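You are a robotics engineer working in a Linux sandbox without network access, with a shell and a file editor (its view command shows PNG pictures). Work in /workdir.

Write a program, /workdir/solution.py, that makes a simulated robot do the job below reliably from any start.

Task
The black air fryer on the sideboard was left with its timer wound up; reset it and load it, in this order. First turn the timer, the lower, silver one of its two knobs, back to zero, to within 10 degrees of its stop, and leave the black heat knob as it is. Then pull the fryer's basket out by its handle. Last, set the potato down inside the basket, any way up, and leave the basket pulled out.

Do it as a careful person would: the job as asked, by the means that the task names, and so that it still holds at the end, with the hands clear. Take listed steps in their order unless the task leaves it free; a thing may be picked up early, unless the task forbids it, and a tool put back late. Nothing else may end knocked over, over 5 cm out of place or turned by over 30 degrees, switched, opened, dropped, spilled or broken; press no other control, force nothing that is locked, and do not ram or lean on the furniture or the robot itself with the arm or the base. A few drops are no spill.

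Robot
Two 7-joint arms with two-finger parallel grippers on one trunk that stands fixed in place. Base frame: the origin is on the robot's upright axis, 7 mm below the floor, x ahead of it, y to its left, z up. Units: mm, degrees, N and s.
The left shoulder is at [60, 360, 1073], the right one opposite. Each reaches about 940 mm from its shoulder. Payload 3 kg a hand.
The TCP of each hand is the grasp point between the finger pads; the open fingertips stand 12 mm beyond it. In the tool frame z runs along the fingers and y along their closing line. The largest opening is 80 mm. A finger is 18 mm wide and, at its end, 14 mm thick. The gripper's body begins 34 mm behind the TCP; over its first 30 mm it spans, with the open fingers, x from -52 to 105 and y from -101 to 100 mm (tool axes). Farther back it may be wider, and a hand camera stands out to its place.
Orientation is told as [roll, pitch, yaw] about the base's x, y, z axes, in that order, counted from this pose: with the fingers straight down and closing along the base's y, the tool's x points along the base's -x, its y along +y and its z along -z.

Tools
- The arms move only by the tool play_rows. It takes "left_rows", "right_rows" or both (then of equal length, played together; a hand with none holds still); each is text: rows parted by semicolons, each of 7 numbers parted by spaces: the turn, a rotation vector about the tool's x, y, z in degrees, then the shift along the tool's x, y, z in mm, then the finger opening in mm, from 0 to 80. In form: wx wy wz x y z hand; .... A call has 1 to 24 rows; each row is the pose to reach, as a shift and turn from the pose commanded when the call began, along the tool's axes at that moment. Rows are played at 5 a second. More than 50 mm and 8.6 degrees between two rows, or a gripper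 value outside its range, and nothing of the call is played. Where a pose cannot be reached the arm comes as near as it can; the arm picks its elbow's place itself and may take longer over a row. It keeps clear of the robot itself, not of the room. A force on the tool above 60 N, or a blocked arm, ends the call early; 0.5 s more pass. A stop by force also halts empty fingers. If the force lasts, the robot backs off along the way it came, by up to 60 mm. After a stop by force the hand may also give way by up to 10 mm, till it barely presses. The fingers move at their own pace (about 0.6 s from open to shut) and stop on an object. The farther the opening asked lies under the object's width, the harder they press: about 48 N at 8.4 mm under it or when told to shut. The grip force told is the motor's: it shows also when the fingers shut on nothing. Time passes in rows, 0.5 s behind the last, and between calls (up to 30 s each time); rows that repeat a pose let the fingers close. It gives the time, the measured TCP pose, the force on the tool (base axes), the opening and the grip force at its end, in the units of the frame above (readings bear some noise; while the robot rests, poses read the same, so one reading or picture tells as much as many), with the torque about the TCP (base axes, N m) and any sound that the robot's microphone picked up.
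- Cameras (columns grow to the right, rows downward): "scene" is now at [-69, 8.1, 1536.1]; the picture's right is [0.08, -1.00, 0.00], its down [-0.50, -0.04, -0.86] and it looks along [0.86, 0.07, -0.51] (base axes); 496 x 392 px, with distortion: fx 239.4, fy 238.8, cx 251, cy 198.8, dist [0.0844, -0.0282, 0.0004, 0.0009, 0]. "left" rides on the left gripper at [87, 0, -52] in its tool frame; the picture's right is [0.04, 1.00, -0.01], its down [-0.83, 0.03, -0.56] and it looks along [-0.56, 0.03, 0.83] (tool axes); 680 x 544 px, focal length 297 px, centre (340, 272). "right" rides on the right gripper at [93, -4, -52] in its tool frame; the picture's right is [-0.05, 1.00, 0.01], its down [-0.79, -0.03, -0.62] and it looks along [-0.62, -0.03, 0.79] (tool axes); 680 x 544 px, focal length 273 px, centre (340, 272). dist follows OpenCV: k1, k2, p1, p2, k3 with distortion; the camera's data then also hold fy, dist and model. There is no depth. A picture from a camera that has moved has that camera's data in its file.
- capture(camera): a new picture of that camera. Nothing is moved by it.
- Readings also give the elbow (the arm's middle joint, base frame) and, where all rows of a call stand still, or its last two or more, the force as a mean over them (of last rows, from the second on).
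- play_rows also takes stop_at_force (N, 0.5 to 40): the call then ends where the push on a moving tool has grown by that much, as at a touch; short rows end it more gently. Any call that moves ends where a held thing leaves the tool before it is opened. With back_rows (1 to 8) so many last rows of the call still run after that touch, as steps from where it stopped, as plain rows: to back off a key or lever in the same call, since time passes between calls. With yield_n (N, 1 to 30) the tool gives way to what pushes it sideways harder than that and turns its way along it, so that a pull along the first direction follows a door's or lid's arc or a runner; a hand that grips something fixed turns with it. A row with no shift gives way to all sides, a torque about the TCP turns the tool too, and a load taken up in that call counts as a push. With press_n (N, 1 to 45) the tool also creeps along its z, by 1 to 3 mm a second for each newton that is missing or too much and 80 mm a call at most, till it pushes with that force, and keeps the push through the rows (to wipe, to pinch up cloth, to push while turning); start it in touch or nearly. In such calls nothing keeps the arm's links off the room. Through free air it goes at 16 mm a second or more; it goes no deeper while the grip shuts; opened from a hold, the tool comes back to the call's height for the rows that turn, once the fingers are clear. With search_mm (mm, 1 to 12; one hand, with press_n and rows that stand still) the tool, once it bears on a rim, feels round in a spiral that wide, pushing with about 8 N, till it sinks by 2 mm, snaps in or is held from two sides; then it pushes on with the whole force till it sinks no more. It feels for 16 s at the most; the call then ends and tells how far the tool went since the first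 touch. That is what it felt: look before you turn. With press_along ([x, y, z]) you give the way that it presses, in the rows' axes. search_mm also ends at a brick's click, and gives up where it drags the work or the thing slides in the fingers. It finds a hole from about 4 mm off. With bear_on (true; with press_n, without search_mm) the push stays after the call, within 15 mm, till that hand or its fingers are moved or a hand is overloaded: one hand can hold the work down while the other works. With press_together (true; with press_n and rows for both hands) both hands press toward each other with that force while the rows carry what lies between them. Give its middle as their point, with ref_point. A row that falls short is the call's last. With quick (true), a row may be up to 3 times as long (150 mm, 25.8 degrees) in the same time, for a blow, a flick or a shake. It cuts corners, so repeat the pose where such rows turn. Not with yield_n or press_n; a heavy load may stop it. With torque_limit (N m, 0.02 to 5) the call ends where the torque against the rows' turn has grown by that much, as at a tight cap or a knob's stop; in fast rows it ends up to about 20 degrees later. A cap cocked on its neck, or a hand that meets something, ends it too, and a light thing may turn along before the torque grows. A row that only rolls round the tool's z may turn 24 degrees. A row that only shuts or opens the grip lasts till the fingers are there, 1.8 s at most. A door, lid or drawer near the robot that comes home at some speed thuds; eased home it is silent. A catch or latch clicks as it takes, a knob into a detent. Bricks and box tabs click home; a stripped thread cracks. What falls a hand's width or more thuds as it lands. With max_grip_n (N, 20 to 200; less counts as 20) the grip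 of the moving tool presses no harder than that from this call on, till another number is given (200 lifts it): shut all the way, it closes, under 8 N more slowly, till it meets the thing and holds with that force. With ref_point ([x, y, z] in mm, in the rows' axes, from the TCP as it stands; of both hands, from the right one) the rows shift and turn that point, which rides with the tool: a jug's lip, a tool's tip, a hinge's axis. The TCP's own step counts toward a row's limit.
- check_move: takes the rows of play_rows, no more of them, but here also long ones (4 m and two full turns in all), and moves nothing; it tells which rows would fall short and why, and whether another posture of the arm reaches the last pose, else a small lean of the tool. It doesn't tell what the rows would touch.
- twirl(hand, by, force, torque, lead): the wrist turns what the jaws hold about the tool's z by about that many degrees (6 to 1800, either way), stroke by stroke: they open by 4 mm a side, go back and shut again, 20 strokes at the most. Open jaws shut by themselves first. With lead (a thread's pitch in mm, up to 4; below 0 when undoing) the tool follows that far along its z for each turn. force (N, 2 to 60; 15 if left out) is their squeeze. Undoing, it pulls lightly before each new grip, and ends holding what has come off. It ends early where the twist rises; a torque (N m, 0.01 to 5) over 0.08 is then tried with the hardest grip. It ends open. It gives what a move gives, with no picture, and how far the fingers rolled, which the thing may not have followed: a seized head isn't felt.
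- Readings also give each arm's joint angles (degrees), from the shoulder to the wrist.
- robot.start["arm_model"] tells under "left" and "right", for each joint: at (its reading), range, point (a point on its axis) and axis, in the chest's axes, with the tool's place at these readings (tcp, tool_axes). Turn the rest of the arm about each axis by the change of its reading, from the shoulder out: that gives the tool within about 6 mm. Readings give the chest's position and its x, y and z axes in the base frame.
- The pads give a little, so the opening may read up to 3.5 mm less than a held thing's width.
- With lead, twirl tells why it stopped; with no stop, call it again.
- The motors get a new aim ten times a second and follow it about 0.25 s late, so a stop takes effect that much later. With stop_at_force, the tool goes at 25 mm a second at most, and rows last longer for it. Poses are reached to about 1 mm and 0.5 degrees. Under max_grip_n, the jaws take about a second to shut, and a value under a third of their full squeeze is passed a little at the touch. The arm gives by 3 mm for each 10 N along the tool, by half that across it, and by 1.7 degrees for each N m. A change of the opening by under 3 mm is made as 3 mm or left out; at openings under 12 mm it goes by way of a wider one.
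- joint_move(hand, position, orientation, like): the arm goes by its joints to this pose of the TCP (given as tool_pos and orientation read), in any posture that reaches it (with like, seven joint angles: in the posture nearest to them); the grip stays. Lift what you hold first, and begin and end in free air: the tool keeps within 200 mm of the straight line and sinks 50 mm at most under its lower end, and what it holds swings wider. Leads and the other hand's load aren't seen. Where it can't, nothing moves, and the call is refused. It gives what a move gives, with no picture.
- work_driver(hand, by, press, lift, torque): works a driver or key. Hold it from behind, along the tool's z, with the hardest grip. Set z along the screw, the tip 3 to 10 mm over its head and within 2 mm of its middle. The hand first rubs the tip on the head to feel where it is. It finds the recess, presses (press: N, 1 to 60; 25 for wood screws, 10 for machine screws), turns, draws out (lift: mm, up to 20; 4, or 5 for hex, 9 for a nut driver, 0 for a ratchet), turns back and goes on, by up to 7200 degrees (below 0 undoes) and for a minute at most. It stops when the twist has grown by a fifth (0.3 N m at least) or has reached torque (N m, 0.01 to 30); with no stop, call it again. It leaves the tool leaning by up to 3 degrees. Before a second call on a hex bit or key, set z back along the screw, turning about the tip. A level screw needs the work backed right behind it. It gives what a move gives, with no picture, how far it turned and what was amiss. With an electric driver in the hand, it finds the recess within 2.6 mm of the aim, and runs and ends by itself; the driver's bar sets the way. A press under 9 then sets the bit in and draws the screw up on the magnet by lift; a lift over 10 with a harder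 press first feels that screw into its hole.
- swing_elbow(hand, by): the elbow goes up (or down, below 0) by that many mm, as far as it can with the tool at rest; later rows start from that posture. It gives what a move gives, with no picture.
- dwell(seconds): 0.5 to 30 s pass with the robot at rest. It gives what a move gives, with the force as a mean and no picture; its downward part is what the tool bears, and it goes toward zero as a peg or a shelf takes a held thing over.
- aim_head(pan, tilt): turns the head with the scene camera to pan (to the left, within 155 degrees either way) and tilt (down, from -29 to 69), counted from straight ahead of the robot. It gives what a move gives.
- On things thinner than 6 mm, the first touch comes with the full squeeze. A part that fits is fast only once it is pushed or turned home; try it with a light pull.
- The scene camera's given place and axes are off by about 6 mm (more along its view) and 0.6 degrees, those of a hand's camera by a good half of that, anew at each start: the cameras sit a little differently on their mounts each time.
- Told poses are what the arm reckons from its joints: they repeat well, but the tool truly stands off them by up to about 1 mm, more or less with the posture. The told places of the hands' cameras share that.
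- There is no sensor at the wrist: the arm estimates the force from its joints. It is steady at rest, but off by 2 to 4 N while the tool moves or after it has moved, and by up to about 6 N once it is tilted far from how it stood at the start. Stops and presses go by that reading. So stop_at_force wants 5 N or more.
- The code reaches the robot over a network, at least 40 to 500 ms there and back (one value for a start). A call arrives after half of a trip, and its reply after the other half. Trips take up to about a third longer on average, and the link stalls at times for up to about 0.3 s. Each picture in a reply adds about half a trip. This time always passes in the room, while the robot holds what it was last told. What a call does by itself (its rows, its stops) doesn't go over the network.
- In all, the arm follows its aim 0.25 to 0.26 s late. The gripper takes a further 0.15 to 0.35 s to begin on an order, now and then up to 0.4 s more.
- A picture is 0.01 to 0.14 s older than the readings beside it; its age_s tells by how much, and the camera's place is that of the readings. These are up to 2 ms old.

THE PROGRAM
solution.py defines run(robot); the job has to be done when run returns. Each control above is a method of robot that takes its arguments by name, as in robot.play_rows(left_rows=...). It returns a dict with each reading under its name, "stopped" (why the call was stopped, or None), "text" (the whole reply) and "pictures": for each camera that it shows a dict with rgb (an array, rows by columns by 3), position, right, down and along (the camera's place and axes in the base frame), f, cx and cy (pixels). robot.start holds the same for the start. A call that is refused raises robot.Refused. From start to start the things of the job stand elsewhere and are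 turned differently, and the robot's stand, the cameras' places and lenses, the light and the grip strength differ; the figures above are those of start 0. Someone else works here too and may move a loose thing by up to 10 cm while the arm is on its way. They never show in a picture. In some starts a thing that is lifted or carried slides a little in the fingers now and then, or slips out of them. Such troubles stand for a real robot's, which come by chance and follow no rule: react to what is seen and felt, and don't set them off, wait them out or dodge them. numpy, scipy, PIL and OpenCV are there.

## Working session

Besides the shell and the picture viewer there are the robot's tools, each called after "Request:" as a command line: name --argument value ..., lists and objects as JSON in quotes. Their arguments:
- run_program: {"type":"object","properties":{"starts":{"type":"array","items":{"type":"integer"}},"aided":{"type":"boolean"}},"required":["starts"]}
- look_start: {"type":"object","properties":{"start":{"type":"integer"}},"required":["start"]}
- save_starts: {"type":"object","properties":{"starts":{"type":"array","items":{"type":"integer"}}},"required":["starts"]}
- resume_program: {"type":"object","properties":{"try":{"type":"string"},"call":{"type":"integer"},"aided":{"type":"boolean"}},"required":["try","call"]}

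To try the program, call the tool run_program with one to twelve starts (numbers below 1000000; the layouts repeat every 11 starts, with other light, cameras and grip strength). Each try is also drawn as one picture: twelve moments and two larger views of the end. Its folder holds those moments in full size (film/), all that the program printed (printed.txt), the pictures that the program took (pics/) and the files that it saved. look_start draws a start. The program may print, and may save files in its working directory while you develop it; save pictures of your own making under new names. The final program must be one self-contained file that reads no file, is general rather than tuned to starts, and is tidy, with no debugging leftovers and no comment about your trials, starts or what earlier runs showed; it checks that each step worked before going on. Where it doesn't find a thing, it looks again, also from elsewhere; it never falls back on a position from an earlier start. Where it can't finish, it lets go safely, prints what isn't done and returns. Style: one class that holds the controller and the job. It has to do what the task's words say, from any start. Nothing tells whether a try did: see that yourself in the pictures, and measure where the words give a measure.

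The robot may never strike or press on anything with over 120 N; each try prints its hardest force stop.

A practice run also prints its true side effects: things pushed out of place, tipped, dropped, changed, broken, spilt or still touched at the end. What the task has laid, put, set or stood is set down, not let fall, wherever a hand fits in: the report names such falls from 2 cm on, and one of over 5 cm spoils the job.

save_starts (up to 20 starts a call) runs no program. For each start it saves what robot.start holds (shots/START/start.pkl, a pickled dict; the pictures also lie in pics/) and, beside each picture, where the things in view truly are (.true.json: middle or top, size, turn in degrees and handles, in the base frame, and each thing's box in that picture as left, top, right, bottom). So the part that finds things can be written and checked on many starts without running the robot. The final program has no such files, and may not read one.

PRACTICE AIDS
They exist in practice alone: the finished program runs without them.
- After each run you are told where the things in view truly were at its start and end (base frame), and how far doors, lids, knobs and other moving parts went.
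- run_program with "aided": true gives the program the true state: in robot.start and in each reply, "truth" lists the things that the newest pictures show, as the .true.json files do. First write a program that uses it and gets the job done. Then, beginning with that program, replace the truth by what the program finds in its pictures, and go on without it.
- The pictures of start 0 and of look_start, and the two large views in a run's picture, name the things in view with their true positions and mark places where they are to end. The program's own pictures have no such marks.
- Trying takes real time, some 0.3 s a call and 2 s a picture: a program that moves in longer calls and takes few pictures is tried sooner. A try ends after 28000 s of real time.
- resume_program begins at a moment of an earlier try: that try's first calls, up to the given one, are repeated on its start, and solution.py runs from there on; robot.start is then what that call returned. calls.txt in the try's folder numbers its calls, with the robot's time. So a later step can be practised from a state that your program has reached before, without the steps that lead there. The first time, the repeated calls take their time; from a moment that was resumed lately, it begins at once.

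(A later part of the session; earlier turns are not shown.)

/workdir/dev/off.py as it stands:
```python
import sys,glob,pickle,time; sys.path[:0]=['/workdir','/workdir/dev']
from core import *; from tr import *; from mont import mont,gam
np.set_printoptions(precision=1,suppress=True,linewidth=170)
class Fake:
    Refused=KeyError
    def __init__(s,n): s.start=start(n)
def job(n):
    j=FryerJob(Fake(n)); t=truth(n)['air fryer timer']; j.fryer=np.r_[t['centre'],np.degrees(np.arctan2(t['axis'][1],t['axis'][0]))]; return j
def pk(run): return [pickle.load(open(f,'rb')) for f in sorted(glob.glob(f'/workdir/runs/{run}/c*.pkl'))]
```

Request:
run_program --starts '[61,62,63,64,65,66]'

```text
start 61: the program ran to its end; ended at 112 s after 52 calls; force stops 0; side effects: none; picture: runs/027_start61/film.png
truly, at the start (base frame, mm): air fryer timer middle [833.0, -68.0, 1083.0], turned to 118.9 degrees (shut 0.0, open 270.0); air fryer basket middle [905.0, -67.0, 958.0], slid to 0.0 (shut 0.0, open 200.0); potato middle [738.0, 96.0, 888.0], turned 36.0 degrees; toucan magnet middle [545.0, -475.0, 1514.0], turned -85.0 degrees; flower magnet middle [545.0, -469.0, 1590.0], turned -85.0 degrees; microwave power dial middle [686.0, 483.0, 1126.0], turned to 180.0 degrees (shut 0.0, open 180.0); blue plate magnet middle [551.0, -551.0, 1527.0], turned -85.0 degrees; air fryer heat dial middle [837.0, -68.0, 1143.0], turned to 150.0 degrees (shut 0.0, open 180.0); leaf magnet middle [550.0, -538.0, 1589.0], turned -85.0 degrees
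truly, at the end (base frame, mm): air fryer timer middle [810.0, -69.0, 1083.0], turned to 0.0 degrees (shut 0.0, open 270.0); air fryer basket middle [881.0, -68.0, 958.0], slid to 0.4 (shut 0.0, open 200.0); potato middle [738.0, 96.0, 888.0], turned 36.0 degrees; strawberry magnet middle [546.0, -488.0, 1444.0], turned -85.0 degrees; air fryer heat dial middle [813.0, -69.0, 1143.0], turned to 150.0 degrees (shut 0.0, open 180.0); toucan magnet middle [545.0, -475.0, 1514.0], turned -85.0 degrees; flower magnet middle [545.0, -469.0, 1590.0], turned -85.0 degrees; blue plate magnet middle [551.0, -551.0, 1527.0], turned -85.0 degrees; microwave power dial middle [686.0, 483.0, 1126.0], turned to 180.0 degrees (shut 0.0, open 180.0); filter basket middle [927.0, 147.0, 1083.0], turned -85.0 degrees; leaf magnet middle [550.0, -538.0, 1589.0], turned -85.0 degrees; microwave timer middle [686.0, 483.0, 1018.0], turned to 0.0 degrees (shut 0.0, open 240.0); freezer door middle [594.0, -643.0, 1429.0], turned to 0.0 degrees (shut 0.0, open 100.0); lace runner middle [722.0, 296.0, 847.0], its own corners [[599.0, 996.0, 869.0], [699.0, -217.0, 625.0], [828.0, -206.0, 625.0], [729.0, 1007.0, 869.0]], 92% lying open
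truly, parts that move: air fryer timer turns from 0 (shut) to 270 (open) degrees: 118.9 at the start, 0 to 118.9 on the way, 0 at the end; air fryer basket slides from 0 (shut) to 200 (open) mm: 0 at the start, 0 to 0.4 on the way, 0.4 at the end; microwave power dial turns from 0 (shut) to 180 (open) degrees: 180 at the start, 180 to 180 on the way, 180 at the end; air fryer heat dial turns from 0 (shut) to 180 (open) degrees: 150 at the start, 150 to 150 on the way, 150 at the end; freezer door turns from 0 (shut) to 100 (open) degrees: 0 at the start, 0 to 0 on the way, 0 at the end; coffee maker switch slides from 0 (shut) to 4 (open) mm: -0 at the start, -0 to -0 on the way, -0 at the end; microwave timer turns from 0 (shut) to 240 (open) degrees: 0 at the start, 0 to 0 on the way, 0 at the end; cutlery drawer slides from 0 (shut) to 340 (open) mm: 0 at the start, 0 to 0 on the way, 0 at the end
Cannot go on: the basket sticks 0 mm out
Not done: pulling the basket out, setting the potato in the basket

start 62: the program ran to its end; ended at 209 s after 86 calls; force stops 0; side effects: none; picture: runs/027_start62/film.png
truly, at the start (base frame, mm): air fryer timer middle [823.0, -35.0, 1080.0], turned to 118.9 degrees (shut 0.0, open 270.0); air fryer basket middle [894.0, -33.0, 955.0], slid to 0.0 (shut 0.0, open 200.0); potato middle [702.0, 135.0, 885.0], turned -175.0 degrees; microwave power dial middle [663.0, 512.0, 1123.0], turned to 180.0 degrees (shut 0.0, open 180.0); air fryer heat dial middle [826.0, -35.0, 1140.0], turned to 150.0 degrees (shut 0.0, open 180.0); freezer door middle [596.0, -616.0, 1425.0], turned to 0.0 degrees (shut 0.0, open 100.0); filter basket middle [911.0, 182.0, 1080.0], turned -84.0 degrees; microwave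 timer middle [663.0, 512.0, 1015.0], turned to 0.0 degrees (shut 0.0, open 240.0); soda bottle cap middle [997.0, 349.0, 1158.0], turned -134.0 degrees
truly, at the end (base frame, mm): air fryer timer middle [822.0, -35.0, 1080.0], turned to 0.0 degrees (shut 0.0, open 270.0); air fryer basket middle [694.0, -40.0, 955.0], slid to 200.0 (shut 0.0, open 200.0); potato middle [799.0, -34.0, 918.0], turned -127.0 degrees; air fryer top [774.0, -37.0, 899.0], turned -88.0 degrees; strawberry magnet middle [544.0, -461.0, 1441.0], turned -84.0 degrees; air fryer heat dial middle [826.0, -35.0, 1140.0], turned to 150.0 degrees (shut 0.0, open 180.0); filter basket middle [911.0, 182.0, 1080.0], turned -84.0 degrees; microwave power dial middle [663.0, 512.0, 1123.0], turned to 180.0 degrees (shut 0.0, open 180.0); freezer door middle [596.0, -616.0, 1425.0], turned to 0.0 degrees (shut 0.0, open 100.0); microwave timer middle [663.0, 512.0, 1015.0], turned to 0.0 degrees (shut 0.0, open 240.0); coffee carafe middle [903.0, 181.0, 958.0], turned -84.0 degrees; lace runner middle [703.0, 326.0, 844.0], its own corners [[565.0, 1024.0, 866.0], [691.0, -187.0, 622.0], [821.0, -174.0, 622.0], [694.0, 1037.0, 866.0]], 92% lying open; coffee maker switch middle [856.0, 126.0, 879.0], slid to -0.0 (shut 0.0, open 4.0)
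truly, parts that move: air fryer timer turns from 0 (shut) to 270 (open) degrees: 118.9 at the start, -0 to 118.9 on the way, 0 at the end; air fryer basket slides from 0 (shut) to 200 (open) mm: 0 at the start, 0 to 200 on the way, 200 at the end; microwave power dial turns from 0 (shut) to 180 (open) degrees: 180 at the start, 180 to 180 on the way, 180 at the end; air fryer heat dial turns from 0 (shut) to 180 (open) degrees: 150 at the start, 150 to 150 on the way, 150 at the end; freezer door turns from 0 (shut) to 100 (open) degrees: 0 at the start, 0 to 0 on the way, 0 at the end; microwave timer turns from 0 (shut) to 240 (open) degrees: 0 at the start, 0 to 0 on the way, 0 at the end; coffee maker switch slides from 0 (shut) to 4 (open) mm: -0 at the start, -0 to -0 on the way, -0 at the end; cutlery drawer slides from 0 (shut) to 340 (open) mm: 0 at the start, 0 to 0 on the way, 0 at the end
Done: turning the timer to zero, pulling the basket out, setting the potato in the basket

start 63: the program ran to its end; ended at 232 s after 100 calls; force stops 0; side effects: none; picture: runs/027_start63/film.png
truly, at the start (base frame, mm): air fryer timer middle [795.0, -83.0, 1079.0], turned to 118.9 degrees (shut 0.0, open 270.0); air fryer basket middle [866.0, -87.0, 954.0], slid to 0.0 (shut 0.0, open 200.0); potato middle [698.0, 80.0, 883.0], turned 80.0 degrees; air fryer heat dial middle [799.0, -83.0, 1139.0], turned to 150.0 degrees (shut 0.0, open 180.0); microwave power dial middle [690.0, 478.0, 1122.0], turned to 180.0 degrees (shut 0.0, open 180.0); freezer door middle [512.0, -638.0, 1425.0], turned to 0.0 degrees (shut 0.0, open 100.0); filter basket middle [905.0, 125.0, 1079.0], turned -90.0 degrees
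truly, at the end (base frame, mm): air fryer timer middle [795.0, -83.0, 1079.0], turned to 0.0 degrees (shut 0.0, open 270.0); air fryer basket middle [667.0, -75.0, 954.0], slid to 200.0 (shut 0.0, open 200.0); potato middle [766.0, -78.0, 917.0], turned 46.0 degrees; air fryer top [746.0, -80.0, 898.0], turned -94.0 degrees; air fryer heat dial middle [799.0, -83.0, 1139.0], turned to 150.0 degrees (shut 0.0, open 180.0); filter basket middle [905.0, 125.0, 1079.0], turned -90.0 degrees; freezer door middle [512.0, -638.0, 1425.0], turned to 0.0 degrees (shut 0.0, open 100.0); microwave power dial middle [690.0, 478.0, 1122.0], turned to 180.0 degrees (shut 0.0, open 180.0); microwave timer middle [690.0, 478.0, 1014.0], turned to 0.0 degrees (shut 0.0, open 240.0); coffee carafe middle [897.0, 125.0, 952.0], turned -90.0 degrees; lace runner middle [712.0, 289.0, 843.0], its own corners [[644.0, 996.0, 865.0], [649.0, -221.0, 621.0], [779.0, -220.0, 621.0], [774.0, 997.0, 865.0]], 92% lying open; coffee maker switch middle [844.0, 74.0, 878.0], slid to -0.0 (shut 0.0, open 4.0)
truly, parts that move: air fryer timer turns from 0 (shut) to 270 (open) degrees: 118.9 at the start, -0 to 118.9 on the way, 0 at the end; air fryer basket slides from 0 (shut) to 200 (open) mm: 0 at the start, 0 to 200 on the way, 200 at the end; air fryer heat dial turns from 0 (shut) to 180 (open) degrees: 150 at the start, 150 to 150 on the way, 150 at the end; microwave power dial turns from 0 (shut) to 180 (open) degrees: 180 at the start, 180 to 180 on the way, 180 at the end; freezer door turns from 0 (shut) to 100 (open) degrees: 0 at the start, 0 to 0 on the way, 0 at the end; coffee maker switch slides from 0 (shut) to 4 (open) mm: -0 at the start, -0 to -0 on the way, -0 at the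 end; cutlery drawer slides from 0 (shut) to 340 (open) mm: 0 at the start, 0 to 0 on the way, 0 at the end; microwave timer turns from 0 (shut) to 240 (open) degrees: 0 at the start, 0 to 0 on the way, 0 at the end
Done: turning the timer to zero, pulling the basket out, setting the potato in the basket

start 64: the program ran to its end; ended at 193 s after 84 calls; force stops 0; side effects: none; picture: runs/027_start64/film.png
truly, at the start (base frame, mm): air fryer timer middle [785.0, -126.0, 1076.0], turned to 118.9 degrees (shut 0.0, open 270.0); air fryer basket middle [856.0, -130.0, 950.0], slid to 0.0 (shut 0.0, open 200.0); potato middle [694.0, 185.0, 881.0], turned 57.0 degrees; microwave power dial middle [672.0, 432.0, 1119.0], turned to 180.0 degrees (shut 0.0, open 180.0); air fryer heat dial middle [788.0, -127.0, 1136.0], turned to 150.0 degrees (shut 0.0, open 180.0); microwave timer middle [672.0, 432.0, 1011.0], turned to 0.0 degrees (shut 0.0, open 240.0); soda bottle cap middle [923.0, 275.0, 1169.0], turned -43.0 degrees; filter basket middle [891.0, 83.0, 1076.0], turned -89.0 degrees
truly, at the end (base frame, mm): air fryer timer middle [785.0, -127.0, 1076.0], turned to 0.8 degrees (shut 0.0, open 270.0); air fryer basket middle [656.0, -120.0, 950.0], slid to 200.0 (shut 0.0, open 200.0); potato middle [750.0, -111.0, 915.0], turned 17.0 degrees; air fryer top [736.0, -124.0, 895.0], turned -93.0 degrees; air fryer heat dial middle [788.0, -127.0, 1136.0], turned to 150.0 degrees (shut 0.0, open 180.0); filter basket middle [891.0, 83.0, 1076.0], turned -89.0 degrees; microwave power dial middle [672.0, 432.0, 1119.0], turned to 180.0 degrees (shut 0.0, open 180.0); soda bottle cap middle [923.0, 275.0, 1169.0], turned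 -43.0 degrees; freezer door middle [510.0, -686.0, 1421.0], turned to 0.0 degrees (shut 0.0, open 100.0); microwave timer middle [672.0, 432.0, 1011.0], turned to 0.0 degrees (shut 0.0, open 240.0); coffee carafe middle [883.0, 82.0, 954.0], turned -89.0 degrees; lace runner middle [696.0, 244.0, 839.0], its own corners [[617.0, 950.0, 861.0], [641.0, -267.0, 618.0], [771.0, -264.0, 618.0], [747.0, 953.0, 861.0]], 92% lying open; coffee maker switch middle [832.0, 31.0, 875.0], slid to -0.0 (shut 0.0, open 4.0)
truly, parts that move: air fryer timer turns from 0 (shut) to 270 (open) degrees: 118.9 at the start, 0.5 to 118.9 on the way, 0.8 at the end; air fryer basket slides from 0 (shut) to 200 (open) mm: 0 at the start, 0 to 200 on the way, 200 at the end; microwave power dial turns from 0 (shut) to 180 (open) degrees: 180 at the start, 180 to 180 on the way, 180 at the end; air fryer heat dial turns from 0 (shut) to 180 (open) degrees: 150 at the start, 150 to 150 on the way, 150 at the end; microwave timer turns from 0 (shut) to 240 (open) degrees: 0 at the start, 0 to 0 on the way, 0 at the end; freezer door turns from 0 (shut) to 100 (open) degrees: 0 at the start, 0 to 0 on the way, 0 at the end; coffee maker switch slides from 0 (shut) to 4 (open) mm: -0 at the start, -0 to -0 on the way, -0 at the end; cutlery drawer slides from 0 (shut) to 340 (open) mm: 0 at the start, 0 to 0 on the way, 0 at the end
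Done: turning the timer to zero, pulling the basket out, setting the potato in the basket

start 65: the program ran to its end; ended at 208 s after 84 calls; force stops 0; side effects: none; picture: runs/027_start65/film.png
truly, at the start (base frame, mm): air fryer timer middle [758.0, -167.0, 1069.0], turned to 118.9 degrees (shut 0.0, open 270.0); air fryer basket middle [829.0, -174.0, 944.0], slid to 0.0 (shut 0.0, open 200.0); potato middle [718.0, 178.0, 873.0], turned 137.0 degrees; microwave power dial middle [674.0, 397.0, 1112.0], turned to 180.0 degrees (shut 0.0, open 180.0); soda bottle cap middle [908.0, 218.0, 1181.0], turned -118.0 degrees; air fryer heat dial middle [761.0, -167.0, 1129.0], turned to 150.0 degrees (shut 0.0, open 180.0); filter basket middle [875.0, 37.0, 1070.0], turned -92.0 degrees; microwave timer middle [674.0, 397.0, 1004.0], turned to 0.0 degrees (shut 0.0, open 240.0); soda bottle middle [908.0, 218.0, 1020.0], turned -118.0 degrees; coffee carafe middle [867.0, 37.0, 945.0], turned -92.0 degrees; lace runner middle [688.0, 208.0, 833.0], its own corners [[646.0, 917.0, 855.0], [607.0, -299.0, 612.0], [737.0, -303.0, 612.0], [776.0, 913.0, 855.0]], 92% lying open; coffee maker tank middle [992.0, 33.0, 1070.0], turned -92.0 degrees
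truly, at the end (base frame, mm): air fryer timer middle [758.0, -167.0, 1069.0], turned to 0.0 degrees (shut 0.0, open 270.0); air fryer basket middle [630.0, -154.0, 944.0], slid to 199.9 (shut 0.0, open 200.0); potato middle [728.0, -147.0, 907.0], turned 21.0 degrees; air fryer top [709.0, -162.0, 888.0], turned -96.0 degrees; air fryer heat dial middle [761.0, -167.0, 1129.0], turned to 150.0 degrees (shut 0.0, open 180.0); filter basket middle [875.0, 37.0, 1070.0], turned -92.0 degrees; microwave power dial middle [674.0, 397.0, 1112.0], turned to 180.0 degrees (shut 0.0, open 180.0); soda bottle cap middle [908.0, 218.0, 1181.0], turned -118.0 degrees; freezer door middle [455.0, -711.0, 1415.0], turned to 0.0 degrees (shut 0.0, open 100.0); microwave timer middle [674.0, 397.0, 1004.0], turned to 0.0 degrees (shut 0.0, open 240.0); coffee carafe middle [867.0, 37.0, 945.0], turned -92.0 degrees; lace runner middle [688.0, 208.0, 833.0], its own corners [[646.0, 917.0, 855.0], [607.0, -299.0, 612.0], [737.0, -303.0, 612.0], [776.0, 913.0, 855.0]], 92% lying open; coffee maker switch middle [813.0, -11.0, 868.0], slid to -0.0 (shut 0.0, open 4.0)
truly, parts that move: air fryer timer turns from 0 (shut) to 270 (open) degrees: 118.9 at the start, -0 to 118.9 on the way, 0 at the end; air fryer basket slides from 0 (shut) to 200 (open) mm: 0 at the start, 0 to 200 on the way, 199.9 at the end; microwave power dial turns from 0 (shut) to 180 (open) degrees: 180 at the start, 180 to 180 on the way, 180 at the end; air fryer heat dial turns from 0 (shut) to 180 (open) degrees: 150 at the start, 150 to 150 on the way, 150 at the end; microwave timer turns from 0 (shut) to 240 (open) degrees: 0 at the start, 0 to 0 on the way, 0 at the end; freezer door turns from 0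 (shut) to 100 (open) degrees: 0 at the start, 0 to 0 on the way, 0 at the end; coffee maker switch slides from 0 (shut) to 4 (open) mm: -0 at the start, -0 to -0 on the way, -0 at the end; cutlery drawer slides from 0 (shut) to 340 (open) mm: 0 at the start, 0 to 0 on the way, 0 at the end
Done: turning the timer to zero, pulling the basket out, setting the potato in the basket

start 66: the program ran to its end; ended at 177 s after 83 calls; force stops 0; side effects: none; picture: runs/027_start66/film.png
truly, at the start (base frame, mm): air fryer timer middle [866.0, -90.0, 1082.0], turned to 119.0 degrees (shut 0.0, open 270.0); air fryer basket middle [936.0, -101.0, 956.0], slid to 0.0 (shut 0.0, open 200.0); potato middle [821.0, 185.0, 885.0], turned -40.0 degrees; freezer door middle [529.0, -614.0, 1427.0], turned to 0.0 degrees (shut 0.0, open 100.0)
truly, at the end (base frame, mm): air fryer timer middle [865.0, -90.0, 1082.0], turned to 0.0 degrees (shut 0.0, open 270.0); air fryer basket middle [739.0, -69.0, 956.0], slid to 200.0 (shut 0.0, open 200.0); potato middle [848.0, -92.0, 918.0], turned 49.0 degrees; air fryer top [817.0, -82.0, 901.0], turned -99.0 degrees; air fryer heat dial middle [869.0, -90.0, 1142.0], turned to 150.0 degrees (shut 0.0, open 180.0); freezer door middle [529.0, -614.0, 1427.0], turned to 0.0 degrees (shut 0.0, open 100.0); filter basket middle [995.0, 106.0, 1082.0], turned -95.0 degrees; microwave power dial middle [817.0, 478.0, 1125.0], turned to 180.0 degrees (shut 0.0, open 180.0); microwave timer middle [817.0, 478.0, 1017.0], turned to 0.0 degrees (shut 0.0, open 240.0); coffee carafe middle [988.0, 107.0, 956.0], turned -95.0 degrees; soda bottle cap middle [1084.0, 258.0, 1160.0], turned -97.0 degrees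; lace runner middle [820.0, 288.0, 845.0], its own corners [[822.0, 999.0, 867.0], [707.0, -213.0, 624.0], [836.0, -225.0, 624.0], [952.0, 987.0, 867.0]], 92% lying open; coffee maker switch middle [930.0, 62.0, 881.0], slid to -0.0 (shut 0.0, open 4.0)
truly, parts that move: air fryer timer turns from 0 (shut) to 270 (open) degrees: 119 at the start, 0 to 119 on the way, 0 at the end; air fryer basket slides from 0 (shut) to 200 (open) mm: 0 at the start, 0 to 200 on the way, 200 at the end; freezer door turns from 0 (shut) to 100 (open) degrees: 0 at the start, 0 to 0 on the way, 0 at the end; air fryer heat dial turns from 0 (shut) to 180 (open) degrees: 150 at the start, 150 to 150 on the way, 150 at the end; coffee maker switch slides from 0 (shut) to 4 (open) mm: -0 at the start, -0 to -0 on the way, -0 at the end; cutlery drawer slides from 0 (shut) to 340 (open) mm: 0 at the start, 0 to 0 on the way, 0 at the end; microwave timer turns from 0 (shut) to 240 (open) degrees: 0 at the start, 0 to 0 on the way, 0 at the end; microwave power dial turns from 0 (shut) to 180 (open) degrees: 180 at the start, 180 to 180 on the way, 180 at the end
Done: turning the timer to zero, pulling the basket out, setting the potato in the basket
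```

View /workdir/runs/027_start61/film.png

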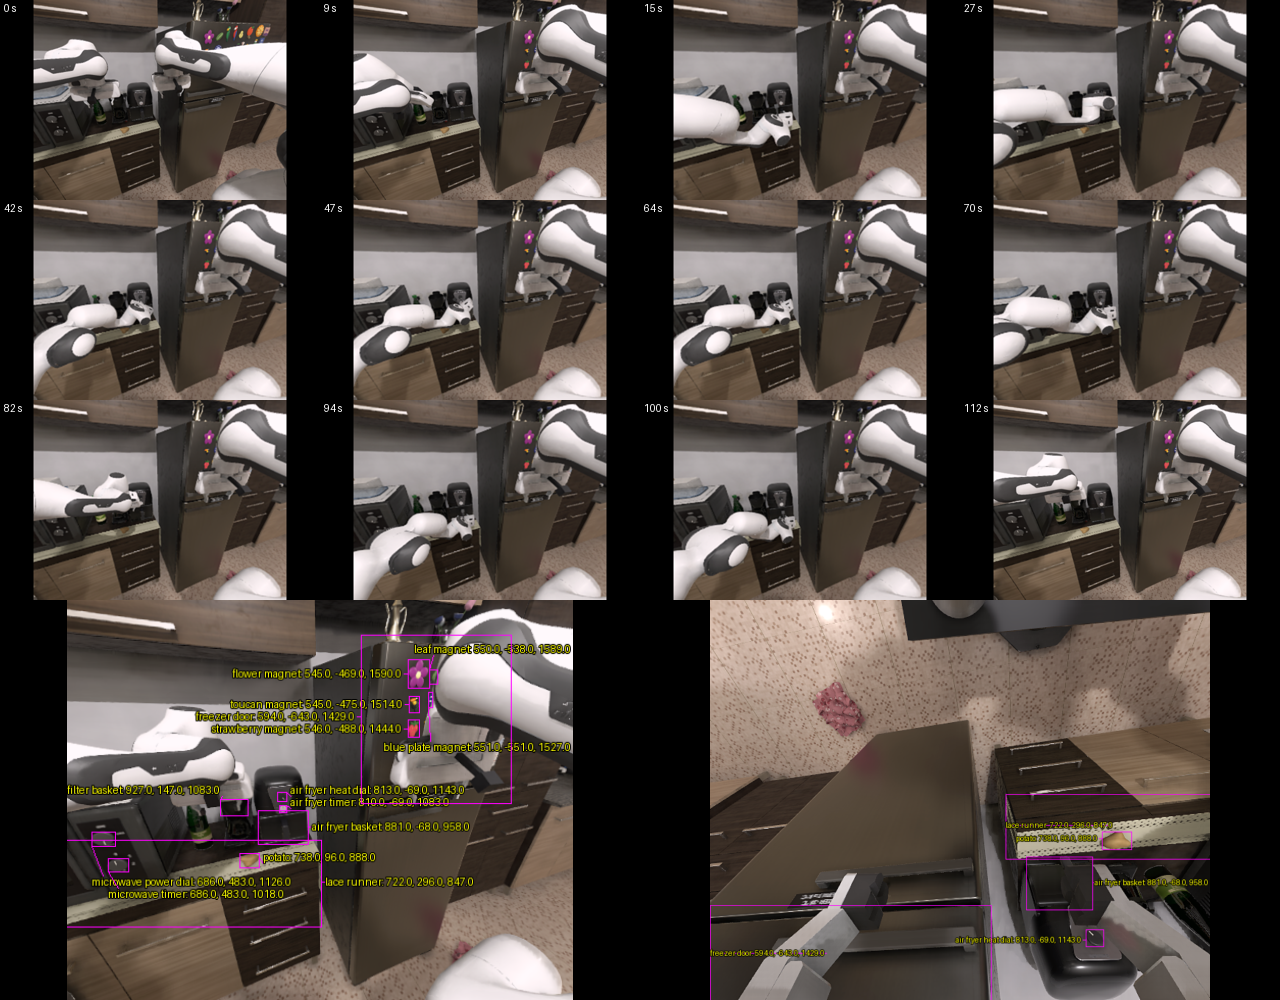

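```bash
cd /workdir && ls runs/027_start61 runs/027_start61/pics runs/027_start61/film; cut -c1-260 runs/027_start61/calls.txt | tail -22; cat dev/tail.py; cat dev/mk.py; cat dev/p1.py; cat dev/sh.sh; ls runs
```

```text
runs/027_start61:
calls.txt
film
film.png
pics
printed.txt
solution.py

runs/027_start61/film:
00_0s.png
01_9s.png
02_15s.png
03_27s.png
04_42s.png
05_47s.png
06_64s.png
07_70s.png
08_82s.png
09_94s.png
10_100s.png
11_112s.png

runs/027_start61/pics:
000_left.json
000_left.png
000_right.json
000_right.png
000_scene.json
000_scene.png
005_scene.json
005_scene.png
006_left.json
006_left.png
010_left.json
010_left.png
013_left.json
013_left.png
015_left.json
015_left.png
018_left.json
018_left.png
021_left.json
021_left.png
030_left.json
030_left.png
039_left.json
039_left.png
043_left.json
043_left.png
046_left.json
046_left.png
047_left.json
047_left.png
049_left.json
049_left.png
055_left.json
055_left.png
067_left.json
067_left.png
31 69.7 s play_rows
32 71.6 s play_rows
33 72.0 s capture
34 75.3 s play_rows
35 75.8 s capture
36 76.4 s capture
37 78.6 s play_rows
38 79.0 s capture
39 81.6 s play_rows
40 84.9 s joint_move
41 86.8 s play_rows
42 87.2 s capture
43 91.2 s play_rows
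44 93.9 s play_rows
45 96.4 s play_rows
46 98.7 s play_rows
47 100.2 s play_rows
48 102.7 s play_rows
49 105.2 s play_rows
50 107.2 s play_rows
51 107.6 s capture
52 111.5 s play_rows


import pickle, time, traceback
np.set_printoptions(precision=1, suppress=True, linewidth=200)
class Dbg(FryerJob):
    n = 0; k = 0
    def log(s, *a): print(*a, file=s.f, flush=True)
    def call(s, control, **kw):
        r = super().call(control, **kw); s.k += 1
        if control == 'capture':
            s.n += 1
            pickle.dump(dict(pic=r['pictures'][kw['camera']], fryer=s.fryer, mount=s.mount, white=s.white, st={k: v for k, v in s.state.items() if k != 'pictures'}), open(f'c{s.n:02d}.pkl', 'wb'))
            s.log(f'  #{s.k} capture c{s.n:02d}')
        else:
            o = {k: v for k, v in kw.items() if 'rows' not in k and control == 'play_rows'}
            s.log(f'  #{s.k} {control[:5]} t{r["t"]:.0f}', s.pose(), 'F', np.array(r['left_contact_force']) @ turned(s.fryer[3]), 'w', r['left_gripper_width'], 'q', np.array(r['left_joint angles']).round().astype(int), o or '', (r['stopped'] or '')[:110], [k for k in r if 'reach' in k or 'sound' in k] or '')
        return r
def wrap(name):
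    def f(s, *a, **k):
        t = time.time(); short = lambda v: (('outline', v.mean(0), np.array(cv2.minAreaRect(v[:, :2].astype(np.float32))[1])) if isinstance(v, np.ndarray) and v.ndim == 2 and v.shape[1] == 3 else v)
        if name in ACT: s.log('>>', name)
        try: r = getattr(FryerJob, name)(s, *a, **k)
        except Exception as e: s.log('!!', name, repr(e)); raise
        x = ''
        if name == 'fit_fryer': x = (s.fryer, s.mount)
        if name == 'survey_worktop': x = (s.neighbours[0], s.free_spot)
        if name == 'plan_entry': x = round(float(s.room(r).min()), 1), round(float(s.reach(r).min()), 1)
        if name == 'plan_grasp' and r[0] is not None: x = int(a[1]), int(s.room(r[0], a[1])), int(s.reach(r[0]))
        if name == 'slide_basket': x = s.pulled
        s.log('<<', name, str(short(r[[0, -1]] if name == 'plan_entry' else r)).replace('\n', ''), x, f'{time.time() - t:.1f}s'); return r
    setattr(Dbg, name, f)
ACT = 'find_fryer zero_timer slide_basket pick set_aside set_in_basket inspect withdraw'.split()
for n in ACT + 'spot_fryer fit_fryer read_timer survey_worktop spot_potato plan_grasp plan_entry plan_route'.split(): wrap(n)
def run(robot):
    j = Dbg(robot); j.f = open('log.txt', 'w'); j.run()
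# mk.py RUN NTH_PICK BODYFILE : test build that resumes just after that pick
import sys,re,pickle,numpy as np
r,nth,body=sys.argv[1],int(sys.argv[2]),open(sys.argv[3]).read()
k=c=0; pulled=0.0; n=0
for l in open(f'runs/{r}/log.txt'):
    m=re.match(r'  #(\d+) (\w+) (\w+)',l)
    if m:
        k=int(m[1])
        if m[2]=='capture': c=m[3]
    if l.startswith('<< slide'): pulled=float(l.split()[3])
    if l.startswith('<< survey'): v=[float(x) for x in re.findall(r'-?\d+\.?\d*',l)]; front,end,spot=v[0]+3,v[1]+2,v[7:9]
    if l.startswith('<< pick True'):
        n+=1
        if n==nth: break
p=pickle.load(open(f'runs/{r}/{c}.pkl','rb'))
src=open('dev/core.py').read()+open('dev/tail.py').read()+f'''
def run(robot):
    robot.start['pictures'] = robot.capture(camera='left')['pictures']
    j = Dbg(robot); j.f = open('log.txt', 'w')
    j.fryer, j.mount, j.white = np.array({p['fryer'].tolist()}), np.array({p['mount'].tolist()}), np.array({p['white'].tolist()})
    j.pulled, j.opening, j.carrying, j.timer_zeroed, j.potato_tan = {pulled}, 0, True, True, 0.55
    front, end = {front}, {end}
    j.neighbours = [([front - 3, end - 2, WORKTOP], [400, 1000, 130], 0, False), ([front - 45, end + 50, WORKTOP], [400, 1000, 300], 0, False), ([-400, -600, WORKTOP], [400, -220, 900], 0, False)]
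    j.free_spot = np.array({spot}); j.log('<< survey')
    def put(pose):
        pose = np.array(pose, float); j.travel(shifted(backed(pose, 15), 10 * UP)); j.move(shifted(pose, -3 * UP), step=3, stop_at_force=6); j.release(); j.go(backed(j.pose(), 65), step=15); j.travel(WORKTOP_VIEWS[0], grip=80)
    try:
'''+''.join('        '+l+'\n' for l in body.split('\n'))+'''        j.load()
    except RuntimeError as e: print('FAILED', e)
    j.withdraw(); print(j.timer_zeroed, j.pulled, j.loaded)
'''
open('solution.py','w').write(src); print('resume at',k)
import re
s=open('dev/core.py').read()
def rep(a,b,n=1):
    global s
    assert s.count(a)>=1,a
    if n==1: assert s.count(a)==1,(a,s.count(a))
    s=s.replace(a,b)
def method(name,new):
    global s
    m=re.search(r'    def '+name+r'\(.*?(?=\n    (def |@|# -----)|\n\ndef )',s,re.S)
    s=s[:m.start()]+new.strip('\n')+'\n'+s[m.end():]
#!/bin/bash
# short log: sh.sh RUN [from-pattern]
sed -n "/${2:-<< survey}/,\$p" /workdir/runs/$1/log.txt | sed '/>> slide_basket/,/<< slide_basket/{/slide_basket\|!!/!d}' | grep -v "capture\|plan_route \[array" | sed -E "s/array|np.float(32|64)|'outline', |stopped in row|\(left hand\): |the force on the tool|'stop_at_force'|basket_out//g; s/ +/ /g; s/ q \[[^]]*\]//" | cut -c1-${3:-135}
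002_start1
003_start7
004_start9
005_start10
006_start0
007_start5
008_start1
008_start11
008_start12
008_start13
008_start14
008_start15
008_start16
008_start17
008_start18
008_start19
008_start20
008_start21
010_start21
011_start16
012_start14
013_start16
013_start20
013_start22
014_start13
014_start25
015_start12
015_start14
015_start20
015_start22
016_start12
017_start12
018_start45
018_start46
018_start47
018_start48
019_start44
019_start49
019_start50
019_start51
019_start52
019_start53
019_start54
021_start49
022_start55
022_start56
022_start57
022_start58
022_start59
022_start60
023_start59
024_start56
025_start56
026_start56
027_start61
027_start62
027_start63
027_start64
027_start65
027_start66
```

```bash
cd /workdir && for r in runs/022_start5[5-9] runs/022_start60 runs/019_start5* runs/018*; do echo $r; grep -B1 -A2 "stop_at_force': 40" $r/log.txt | sed -E "s/ q \[[^]]*\]//; s/ +/ /g" | cut -c1-150 | head -3; done; ls; ls dev; cat runs/027_start61/printed.txt; sed -n 1,60p dev/fk.py
```

```text
runs/022_start55
 #45 play_ t102 [ -34.6 0.3 -117.4 90. 0.2 0.1] F [ 1.6 -2.3 -2.8] w 30.0 {'max_grip_n': 80} 
 #46 play_ t104 [ -54.1 0.4 -117.4 90. 0. 0. ] F [ 3.4 1.1 -0.4] w 30.0 {'stop_at_force': 40} 
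 #47 play_ t106 [ -54.3 0. -118.2 90.1 0.6 0.4] F [ 3. -1.4 -3. ] w 60.0 
runs/022_start56
 #60 play_ t115 [ -35.5 -0. -118.4 90. -0.2 -0.1] F [-0.5 -1.4 2.4] w 29.9 {'max_grip_n': 80} 
 #61 play_ t117 [ -55.5 0. -118.5 89.9 -0.4 -0.2] F [-1.8 -2. 2.2] w 29.9 {'stop_at_force': 40} 
 #62 play_ t118 [ -55.5 0. -118.5 89.9 -0.4 -0.2] F [-1.3 -2.3 2.2] w 60.0 
runs/022_start57
 #59 play_ t116 [ -34.4 0.6 -117.1 89.9 -0.2 -0.1] F [-1. -2.2 -2.2] w 29.9 {'max_grip_n': 80} 
 #60 play_ t118 [ -54.5 0.5 -117.3 90. -0.3 -0.2] F [ 1.5 0. -1.9] w 29.9 {'stop_at_force': 40} 
 #61 play_ t119 [ -54.3 -0.5 -117.3 90. 0.5 0.3] F [ 0.5 -2. -1.6] w 60.1 
runs/022_start58
 #61 play_ t121 [ -35.1 0.1 -118.3 89.9 0. -0. ] F [0.1 0.4 4.1] w 30.0 {'max_grip_n': 80} 
 #62 play_ t123 [ -54.6 -0. -118.1 90. -0.1 -0.1] F [0.6 3.8 4. ] w 30.0 {'stop_at_force': 40} 
 #63 play_ t124 [ -55.1 -0.8 -118.1 90. -0.1 -0.1] F [-0.1 0.9 2.9] w 59.9 
runs/022_start59
 #45 play_ t87 [ -35. 0.1 -117.3 90. 0.2 0.1] F [ 0.7 4.6 -2.1] w 29.8 {'max_grip_n': 80} 
 #46 play_ t89 [ -54.8 0.3 -117.5 90.1 -0.1 -0.1] F [ 2.5 4.6 -2.3] w 29.8 {'stop_at_force': 40} 
 #47 play_ t91 [ -54.9 0.3 -117.5 90.1 -0.3 -0.2] F [ 2.3 0.5 -2.8] w 59.8 
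runs/022_start60
 #60 play_ t118 [ -35.1 0.1 -118.2 89.8 -0.3 -0.2] F [ 1.8 -1.1 -0.4] w 30.0 {'max_grip_n': 80} 
 #61 play_ t120 [ -54.9 -0.1 -118.2 89.8 -0.2 -0.1] F [ 2.8 4.5 -0.2] w 30.0 {'stop_at_force': 40} 
 #62 play_ t122 [ -55.5 -1.4 -118.1 89.8 -0.2 -0.1] F [ 1.9 -2.2 -1.1] w 60.0 
runs/019_start50
 #56 play_ t105 [ -34. 0.5 -117.7 89.9 -0.3 -0.2] F [ 1.2 -0.1 -0.5] w 29.9 {'max_grip_n': 80} 
 #57 play_ t107 [ -51.5 0.3 -117.6 90. -0.2 -0.1] F [ 8.6 0.6 -0.9] w 29.9 {'stop_at_force': 40} 
 #58 play_ t109 [ -58.2 0.4 -117.6 90. -0.3 -0.2] F [ 8.7 1.2 -0.8] w 29.9 {'stop_at_force': 8} 
runs/019_start51
 #44 play_ t85 [ -35.1 0.2 -117.4 90.1 -0.1 -0.1] F [ 0.4 3.5 -0.3] w 29.9 {'max_grip_n': 80} 
 #45 play_ t87 [ -55.3 0.2 -117.4 90.1 -0.2 -0.2] F [1.5 4.7 1.1] w 29.9 {'stop_at_force': 40} 
 #46 play_ t88 [ -55.3 -0.8 -117.4 90.1 -0.1 -0.1] F [0.8 2.1 0.9] w 60.1 
runs/019_start52
 #59 play_ t114 [ -35.1 0.2 -117.7 90. -0.3 -0.2] F [-3.5 -1.1 -0.1] w 30.0 {'max_grip_n': 80} 
 #60 play_ t117 [ -49.5 0.1 -117.7 90.1 -0.3 -0.2] F [11.3 -7.2 0. ] w 30.0 {'stop_at_force': 40} 
 #61 play_ t118 [ -58.7 0. -117.8 90.2 -0.3 -0.2] F [13.1 -6.6 0. ] w 30.0 {'stop_at_force': 8} 
runs/019_start53
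 #44 play_ t95 [ -34.6 0.4 -117.9 90.1 0.1 0.1] F [ 0.5 3. -1.7] w 29.9 {'max_grip_n': 80} 
 #45 play_ t97 [ -52.7 0.5 -117.9 90.1 -0. -0. ] F [ 6.2 0.9 -0.8] w 29.9 {'stop_at_force': 40} 
 #46 play_ t99 [ -58. 0.3 -117.8 90.1 -0. -0. ] F [ 7.1 0.9 -0.6] w 29.9 {'stop_at_force': 8} 
runs/019_start54
 #44 play_ t81 [ -35.1 0.6 -117.8 89.9 0.1 -0.2] F [5.1 5.2 1.5] w 30.1 {'max_grip_n': 80} 
 #45 play_ t83 [ -53.8 0.8 -117.7 90. -0.2 -0.1] F [10. 3.7 2.1] w 30.0 {'stop_at_force': 40} 
 #46 play_ t84 [ -54.7 -0.2 -117.8 90. -0.2 -0.1] F [7.1 1.8 1.6] w 60.0 
runs/018_start45
 #59 play_ t109 [ -35. 0.3 -118.7 90.1 0. 0. ] F [ 1.7 -1.7 -2.7] w 30.0 {'max_grip_n': 80} 
 #60 play_ t111 [ -54.1 0.4 -118.9 90.2 0. 0. ] F [ 5.1 0.8 -3.2] w 30.0 {'stop_at_force': 40} 
 #61 play_ t113 [ -55.1 -0.5 -118.7 90.2 -0.2 -0.1] F [ 2.7 -1.1 -3.6] w 60.0 
runs/018_start46
 #58 play_ t107 [ -34.4 0.1 -117.9 90. -0.3 -0.2] F [-1.4 -1.8 0.6] w 29.9 {'max_grip_n': 80} 
 #59 play_ t109 [ -54.7 0.3 -117.8 90. -0.1 -0.1] F [-0.1 -0.1 -0.1] w 29.9 {'stop_at_force': 40} 
 #60 play_ t111 [ -54.7 0.2 -117.9 90. 0.8 0.5] F [-0.3 -2. -0.8] w 59.8 
runs/018_start47
 #72 play_ t125 [ -35. 0.2 -118. 90. 0. 0. ] F [-0.7 1.1 -1.1] w 30.0 {'max_grip_n': 80} 
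 #73 play_ t127 [ -54.6 0.3 -117.8 90. 0. 0. ] F [ 0.2 4.1 -2. ] w 30.0 {'stop_at_force': 40} 
 #74 play_ t129 [ -55.6 0.2 -117.9 89.4 0.8 0.5] F [-3. 3.7 -1.8] w 60.1 
runs/018_start48
 #83 play_ t155 [ -35.2 -0. -117.5 90. 0.3 0.2] F [2.6 0.5 3.4] w 30.0 {'max_grip_n': 80} 
 #84 play_ t157 [ -54.9 0.1 -117.6 90. -0.4 -0.3] F [4.6 0. 2.3] w 30.0 {'stop_at_force': 40} 
 #85 play_ t159 [ -55.7 -0.6 -117.6 90.1 0.2 -0.1] F [ 3.7 -0.9 2.7] w 60.1 
dev
m.png
m2.png
pics
runs
shots
solution.py
start0
tr.py
base.py
c1.py
c2.py
core.py
core_v1.py
e1.py
e2.py
e3.py
e4.py
e5.py
e6.py
e7.py
e8.py
e9.py
ev.py
f1.py
f2.py
fit.py
fk.py
geo.py
mk.py
model.pkl
mont.py
o1.py
o2.py
o3.py
o4.py
o5.py
o6.py
o7.py
o8.py
o9.py
off.py
p1.py
p2.py
p3.py
sh.sh
sm.sh
t1.py
t10.py
t11.py
t12.py
t2.py
t3.py
t4.py
t5.py
t6.py
t7.py
t8.py
t9.py
tail.py
x1.py
Cannot go on: the basket sticks 0 mm out
Not done: pulling the basket out, setting the potato in the basket
from off import *
def fk(st,q,side='left'):
    m=st['arm_model'][side]; J=[dict(point=p,axis=a,at=t) for p,a,t in zip(m['point'],m['axis'],m['at'])]
    R=np.eye(3); t=np.zeros(3); P=[];A=[]
    for jn,a in zip(J,q):
        p=R@np.array(jn['point'])+t; ax=R@np.array(jn['axis']); P.append(p);A.append(ax)
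        r=Rotation.from_rotvec(ax*(a-jn['at']),degrees=True).as_matrix(); R=r@R; t=r@(t-p)+p
    C=np.array(st['chest axes']).T; c=np.array(st['chest position'])
    return np.array(P)@C.T+c,np.array(A)@C.T,C@(R@np.array(m['tcp'])+t)+c
if __name__=='__main__':
    st=start(16); j=job(16)
    for q in ([11,48,22,78,-26,32,-184],[11,50,22,77,-27,32,-184],[10,51,24,75,-26,37,-186]):
        P,A,t=fk(st,q); print(j.to_fryer(t)); print(np.c_[j.to_fryer(P),100*A@turned(j.fryer[3])][3:])
```

Request:
look_start --start 61

```text
t: 0.0
left_tool_pos: [503.7, 146.8, 1275.9]
left_orientation: [0.0, 0.1, 0.0]
left_contact_force: [0.0, 0.0, 0.0]
left_wrist_torque: [0.0, 0.0, 0.0]
left_gripper_width: 79.9
left_finger_force: 0.0
left_joint angles: [17.2, -11.1, 7.4, 100.7, 1.5, 90.3, 24.5]
left_elbow: [74.9, 344.1, 1399.0]
right_tool_pos: [434.5, -215.8, 1313.9]
right_orientation: [0.0, 0.1, 0.0]
right_contact_force: [0.0, 0.0, 0.0]
right_wrist_torque: [0.0, 0.0, 0.0]
right_gripper_width: 79.9
right_finger_force: 0.1
right_joint angles: [8.8, -25.3, 8.8, 108.2, 3.8, 96.9, 17.2]
right_elbow: [-2.0, -357.0, 1394.0]
chest position: [-0.2, 0.3, 1073.0]
chest axes: [[1.0, 0.0001, 0.0], [-0.0001, 1.0, 0.0], [0.0, 0.0, 1.0]]
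head pan, tilt: [-15.9, 25.0]
pictures: runs/028_start61/pics/000_scene.png, runs/028_start61/pics/000_right.png, runs/028_start61/pics/000_left.png
```

```bash
cd /workdir && cat dev/off.py; cat dev/mont.py; python3 dev/mont.py 2 runs/027_start61/pics/000_right.png runs/027_start61/pics/006_left.png runs/027_start61/pics/046_left.png runs/027_start61/pics/067_left.png
```

```text
import sys,glob,pickle,time; sys.path[:0]=['/workdir','/workdir/dev']
from core import *; from tr import *; from mont import mont,gam
np.set_printoptions(precision=1,suppress=True,linewidth=170)
class Fake:
    Refused=KeyError
    def __init__(s,n): s.start=start(n)
def job(n):
    j=FryerJob(Fake(n)); t=truth(n)['air fryer timer']; j.fryer=np.r_[t['centre'],np.degrees(np.arctan2(t['axis'][1],t['axis'][0]))]; return j
def pk(run): return [pickle.load(open(f,'rb')) for f in sorted(glob.glob(f'/workdir/runs/{run}/c*.pkl'))]
import sys,glob,pickle,numpy as np,cv2
def mont(ims,out,cols=3,w=None):
    H=max(i.shape[0] for i in ims);W=max(i.shape[1] for i in ims); rows=(len(ims)+cols-1)//cols
    M=np.zeros((H*rows,W*cols,3),np.uint8)
    for k,i in enumerate(ims):
        if i.ndim==2: i=np.dstack([i]*3)
        M[k//cols*H:k//cols*H+i.shape[0],k%cols*W:k%cols*W+i.shape[1]]=i
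    if w: M=cv2.resize(M,(w,int(M.shape[0]*w/M.shape[1])),interpolation=cv2.INTER_AREA)
    cv2.imwrite(out,M[...,::-1])
def gam(i,g=0.6): return (255*(i/255.)**g).astype(np.uint8)
if __name__=='__main__':
    fs=sys.argv[2:]
    ims=[gam(pickle.load(open(f,'rb'))['pic']['rgb'] if f.endswith('pkl') else cv2.imread(f)[...,::-1],0.7) for f in fs]
    mont(ims,'/workdir/m.png',int(sys.argv[1]),2040 if int(sys.argv[1])>3 else None)
```

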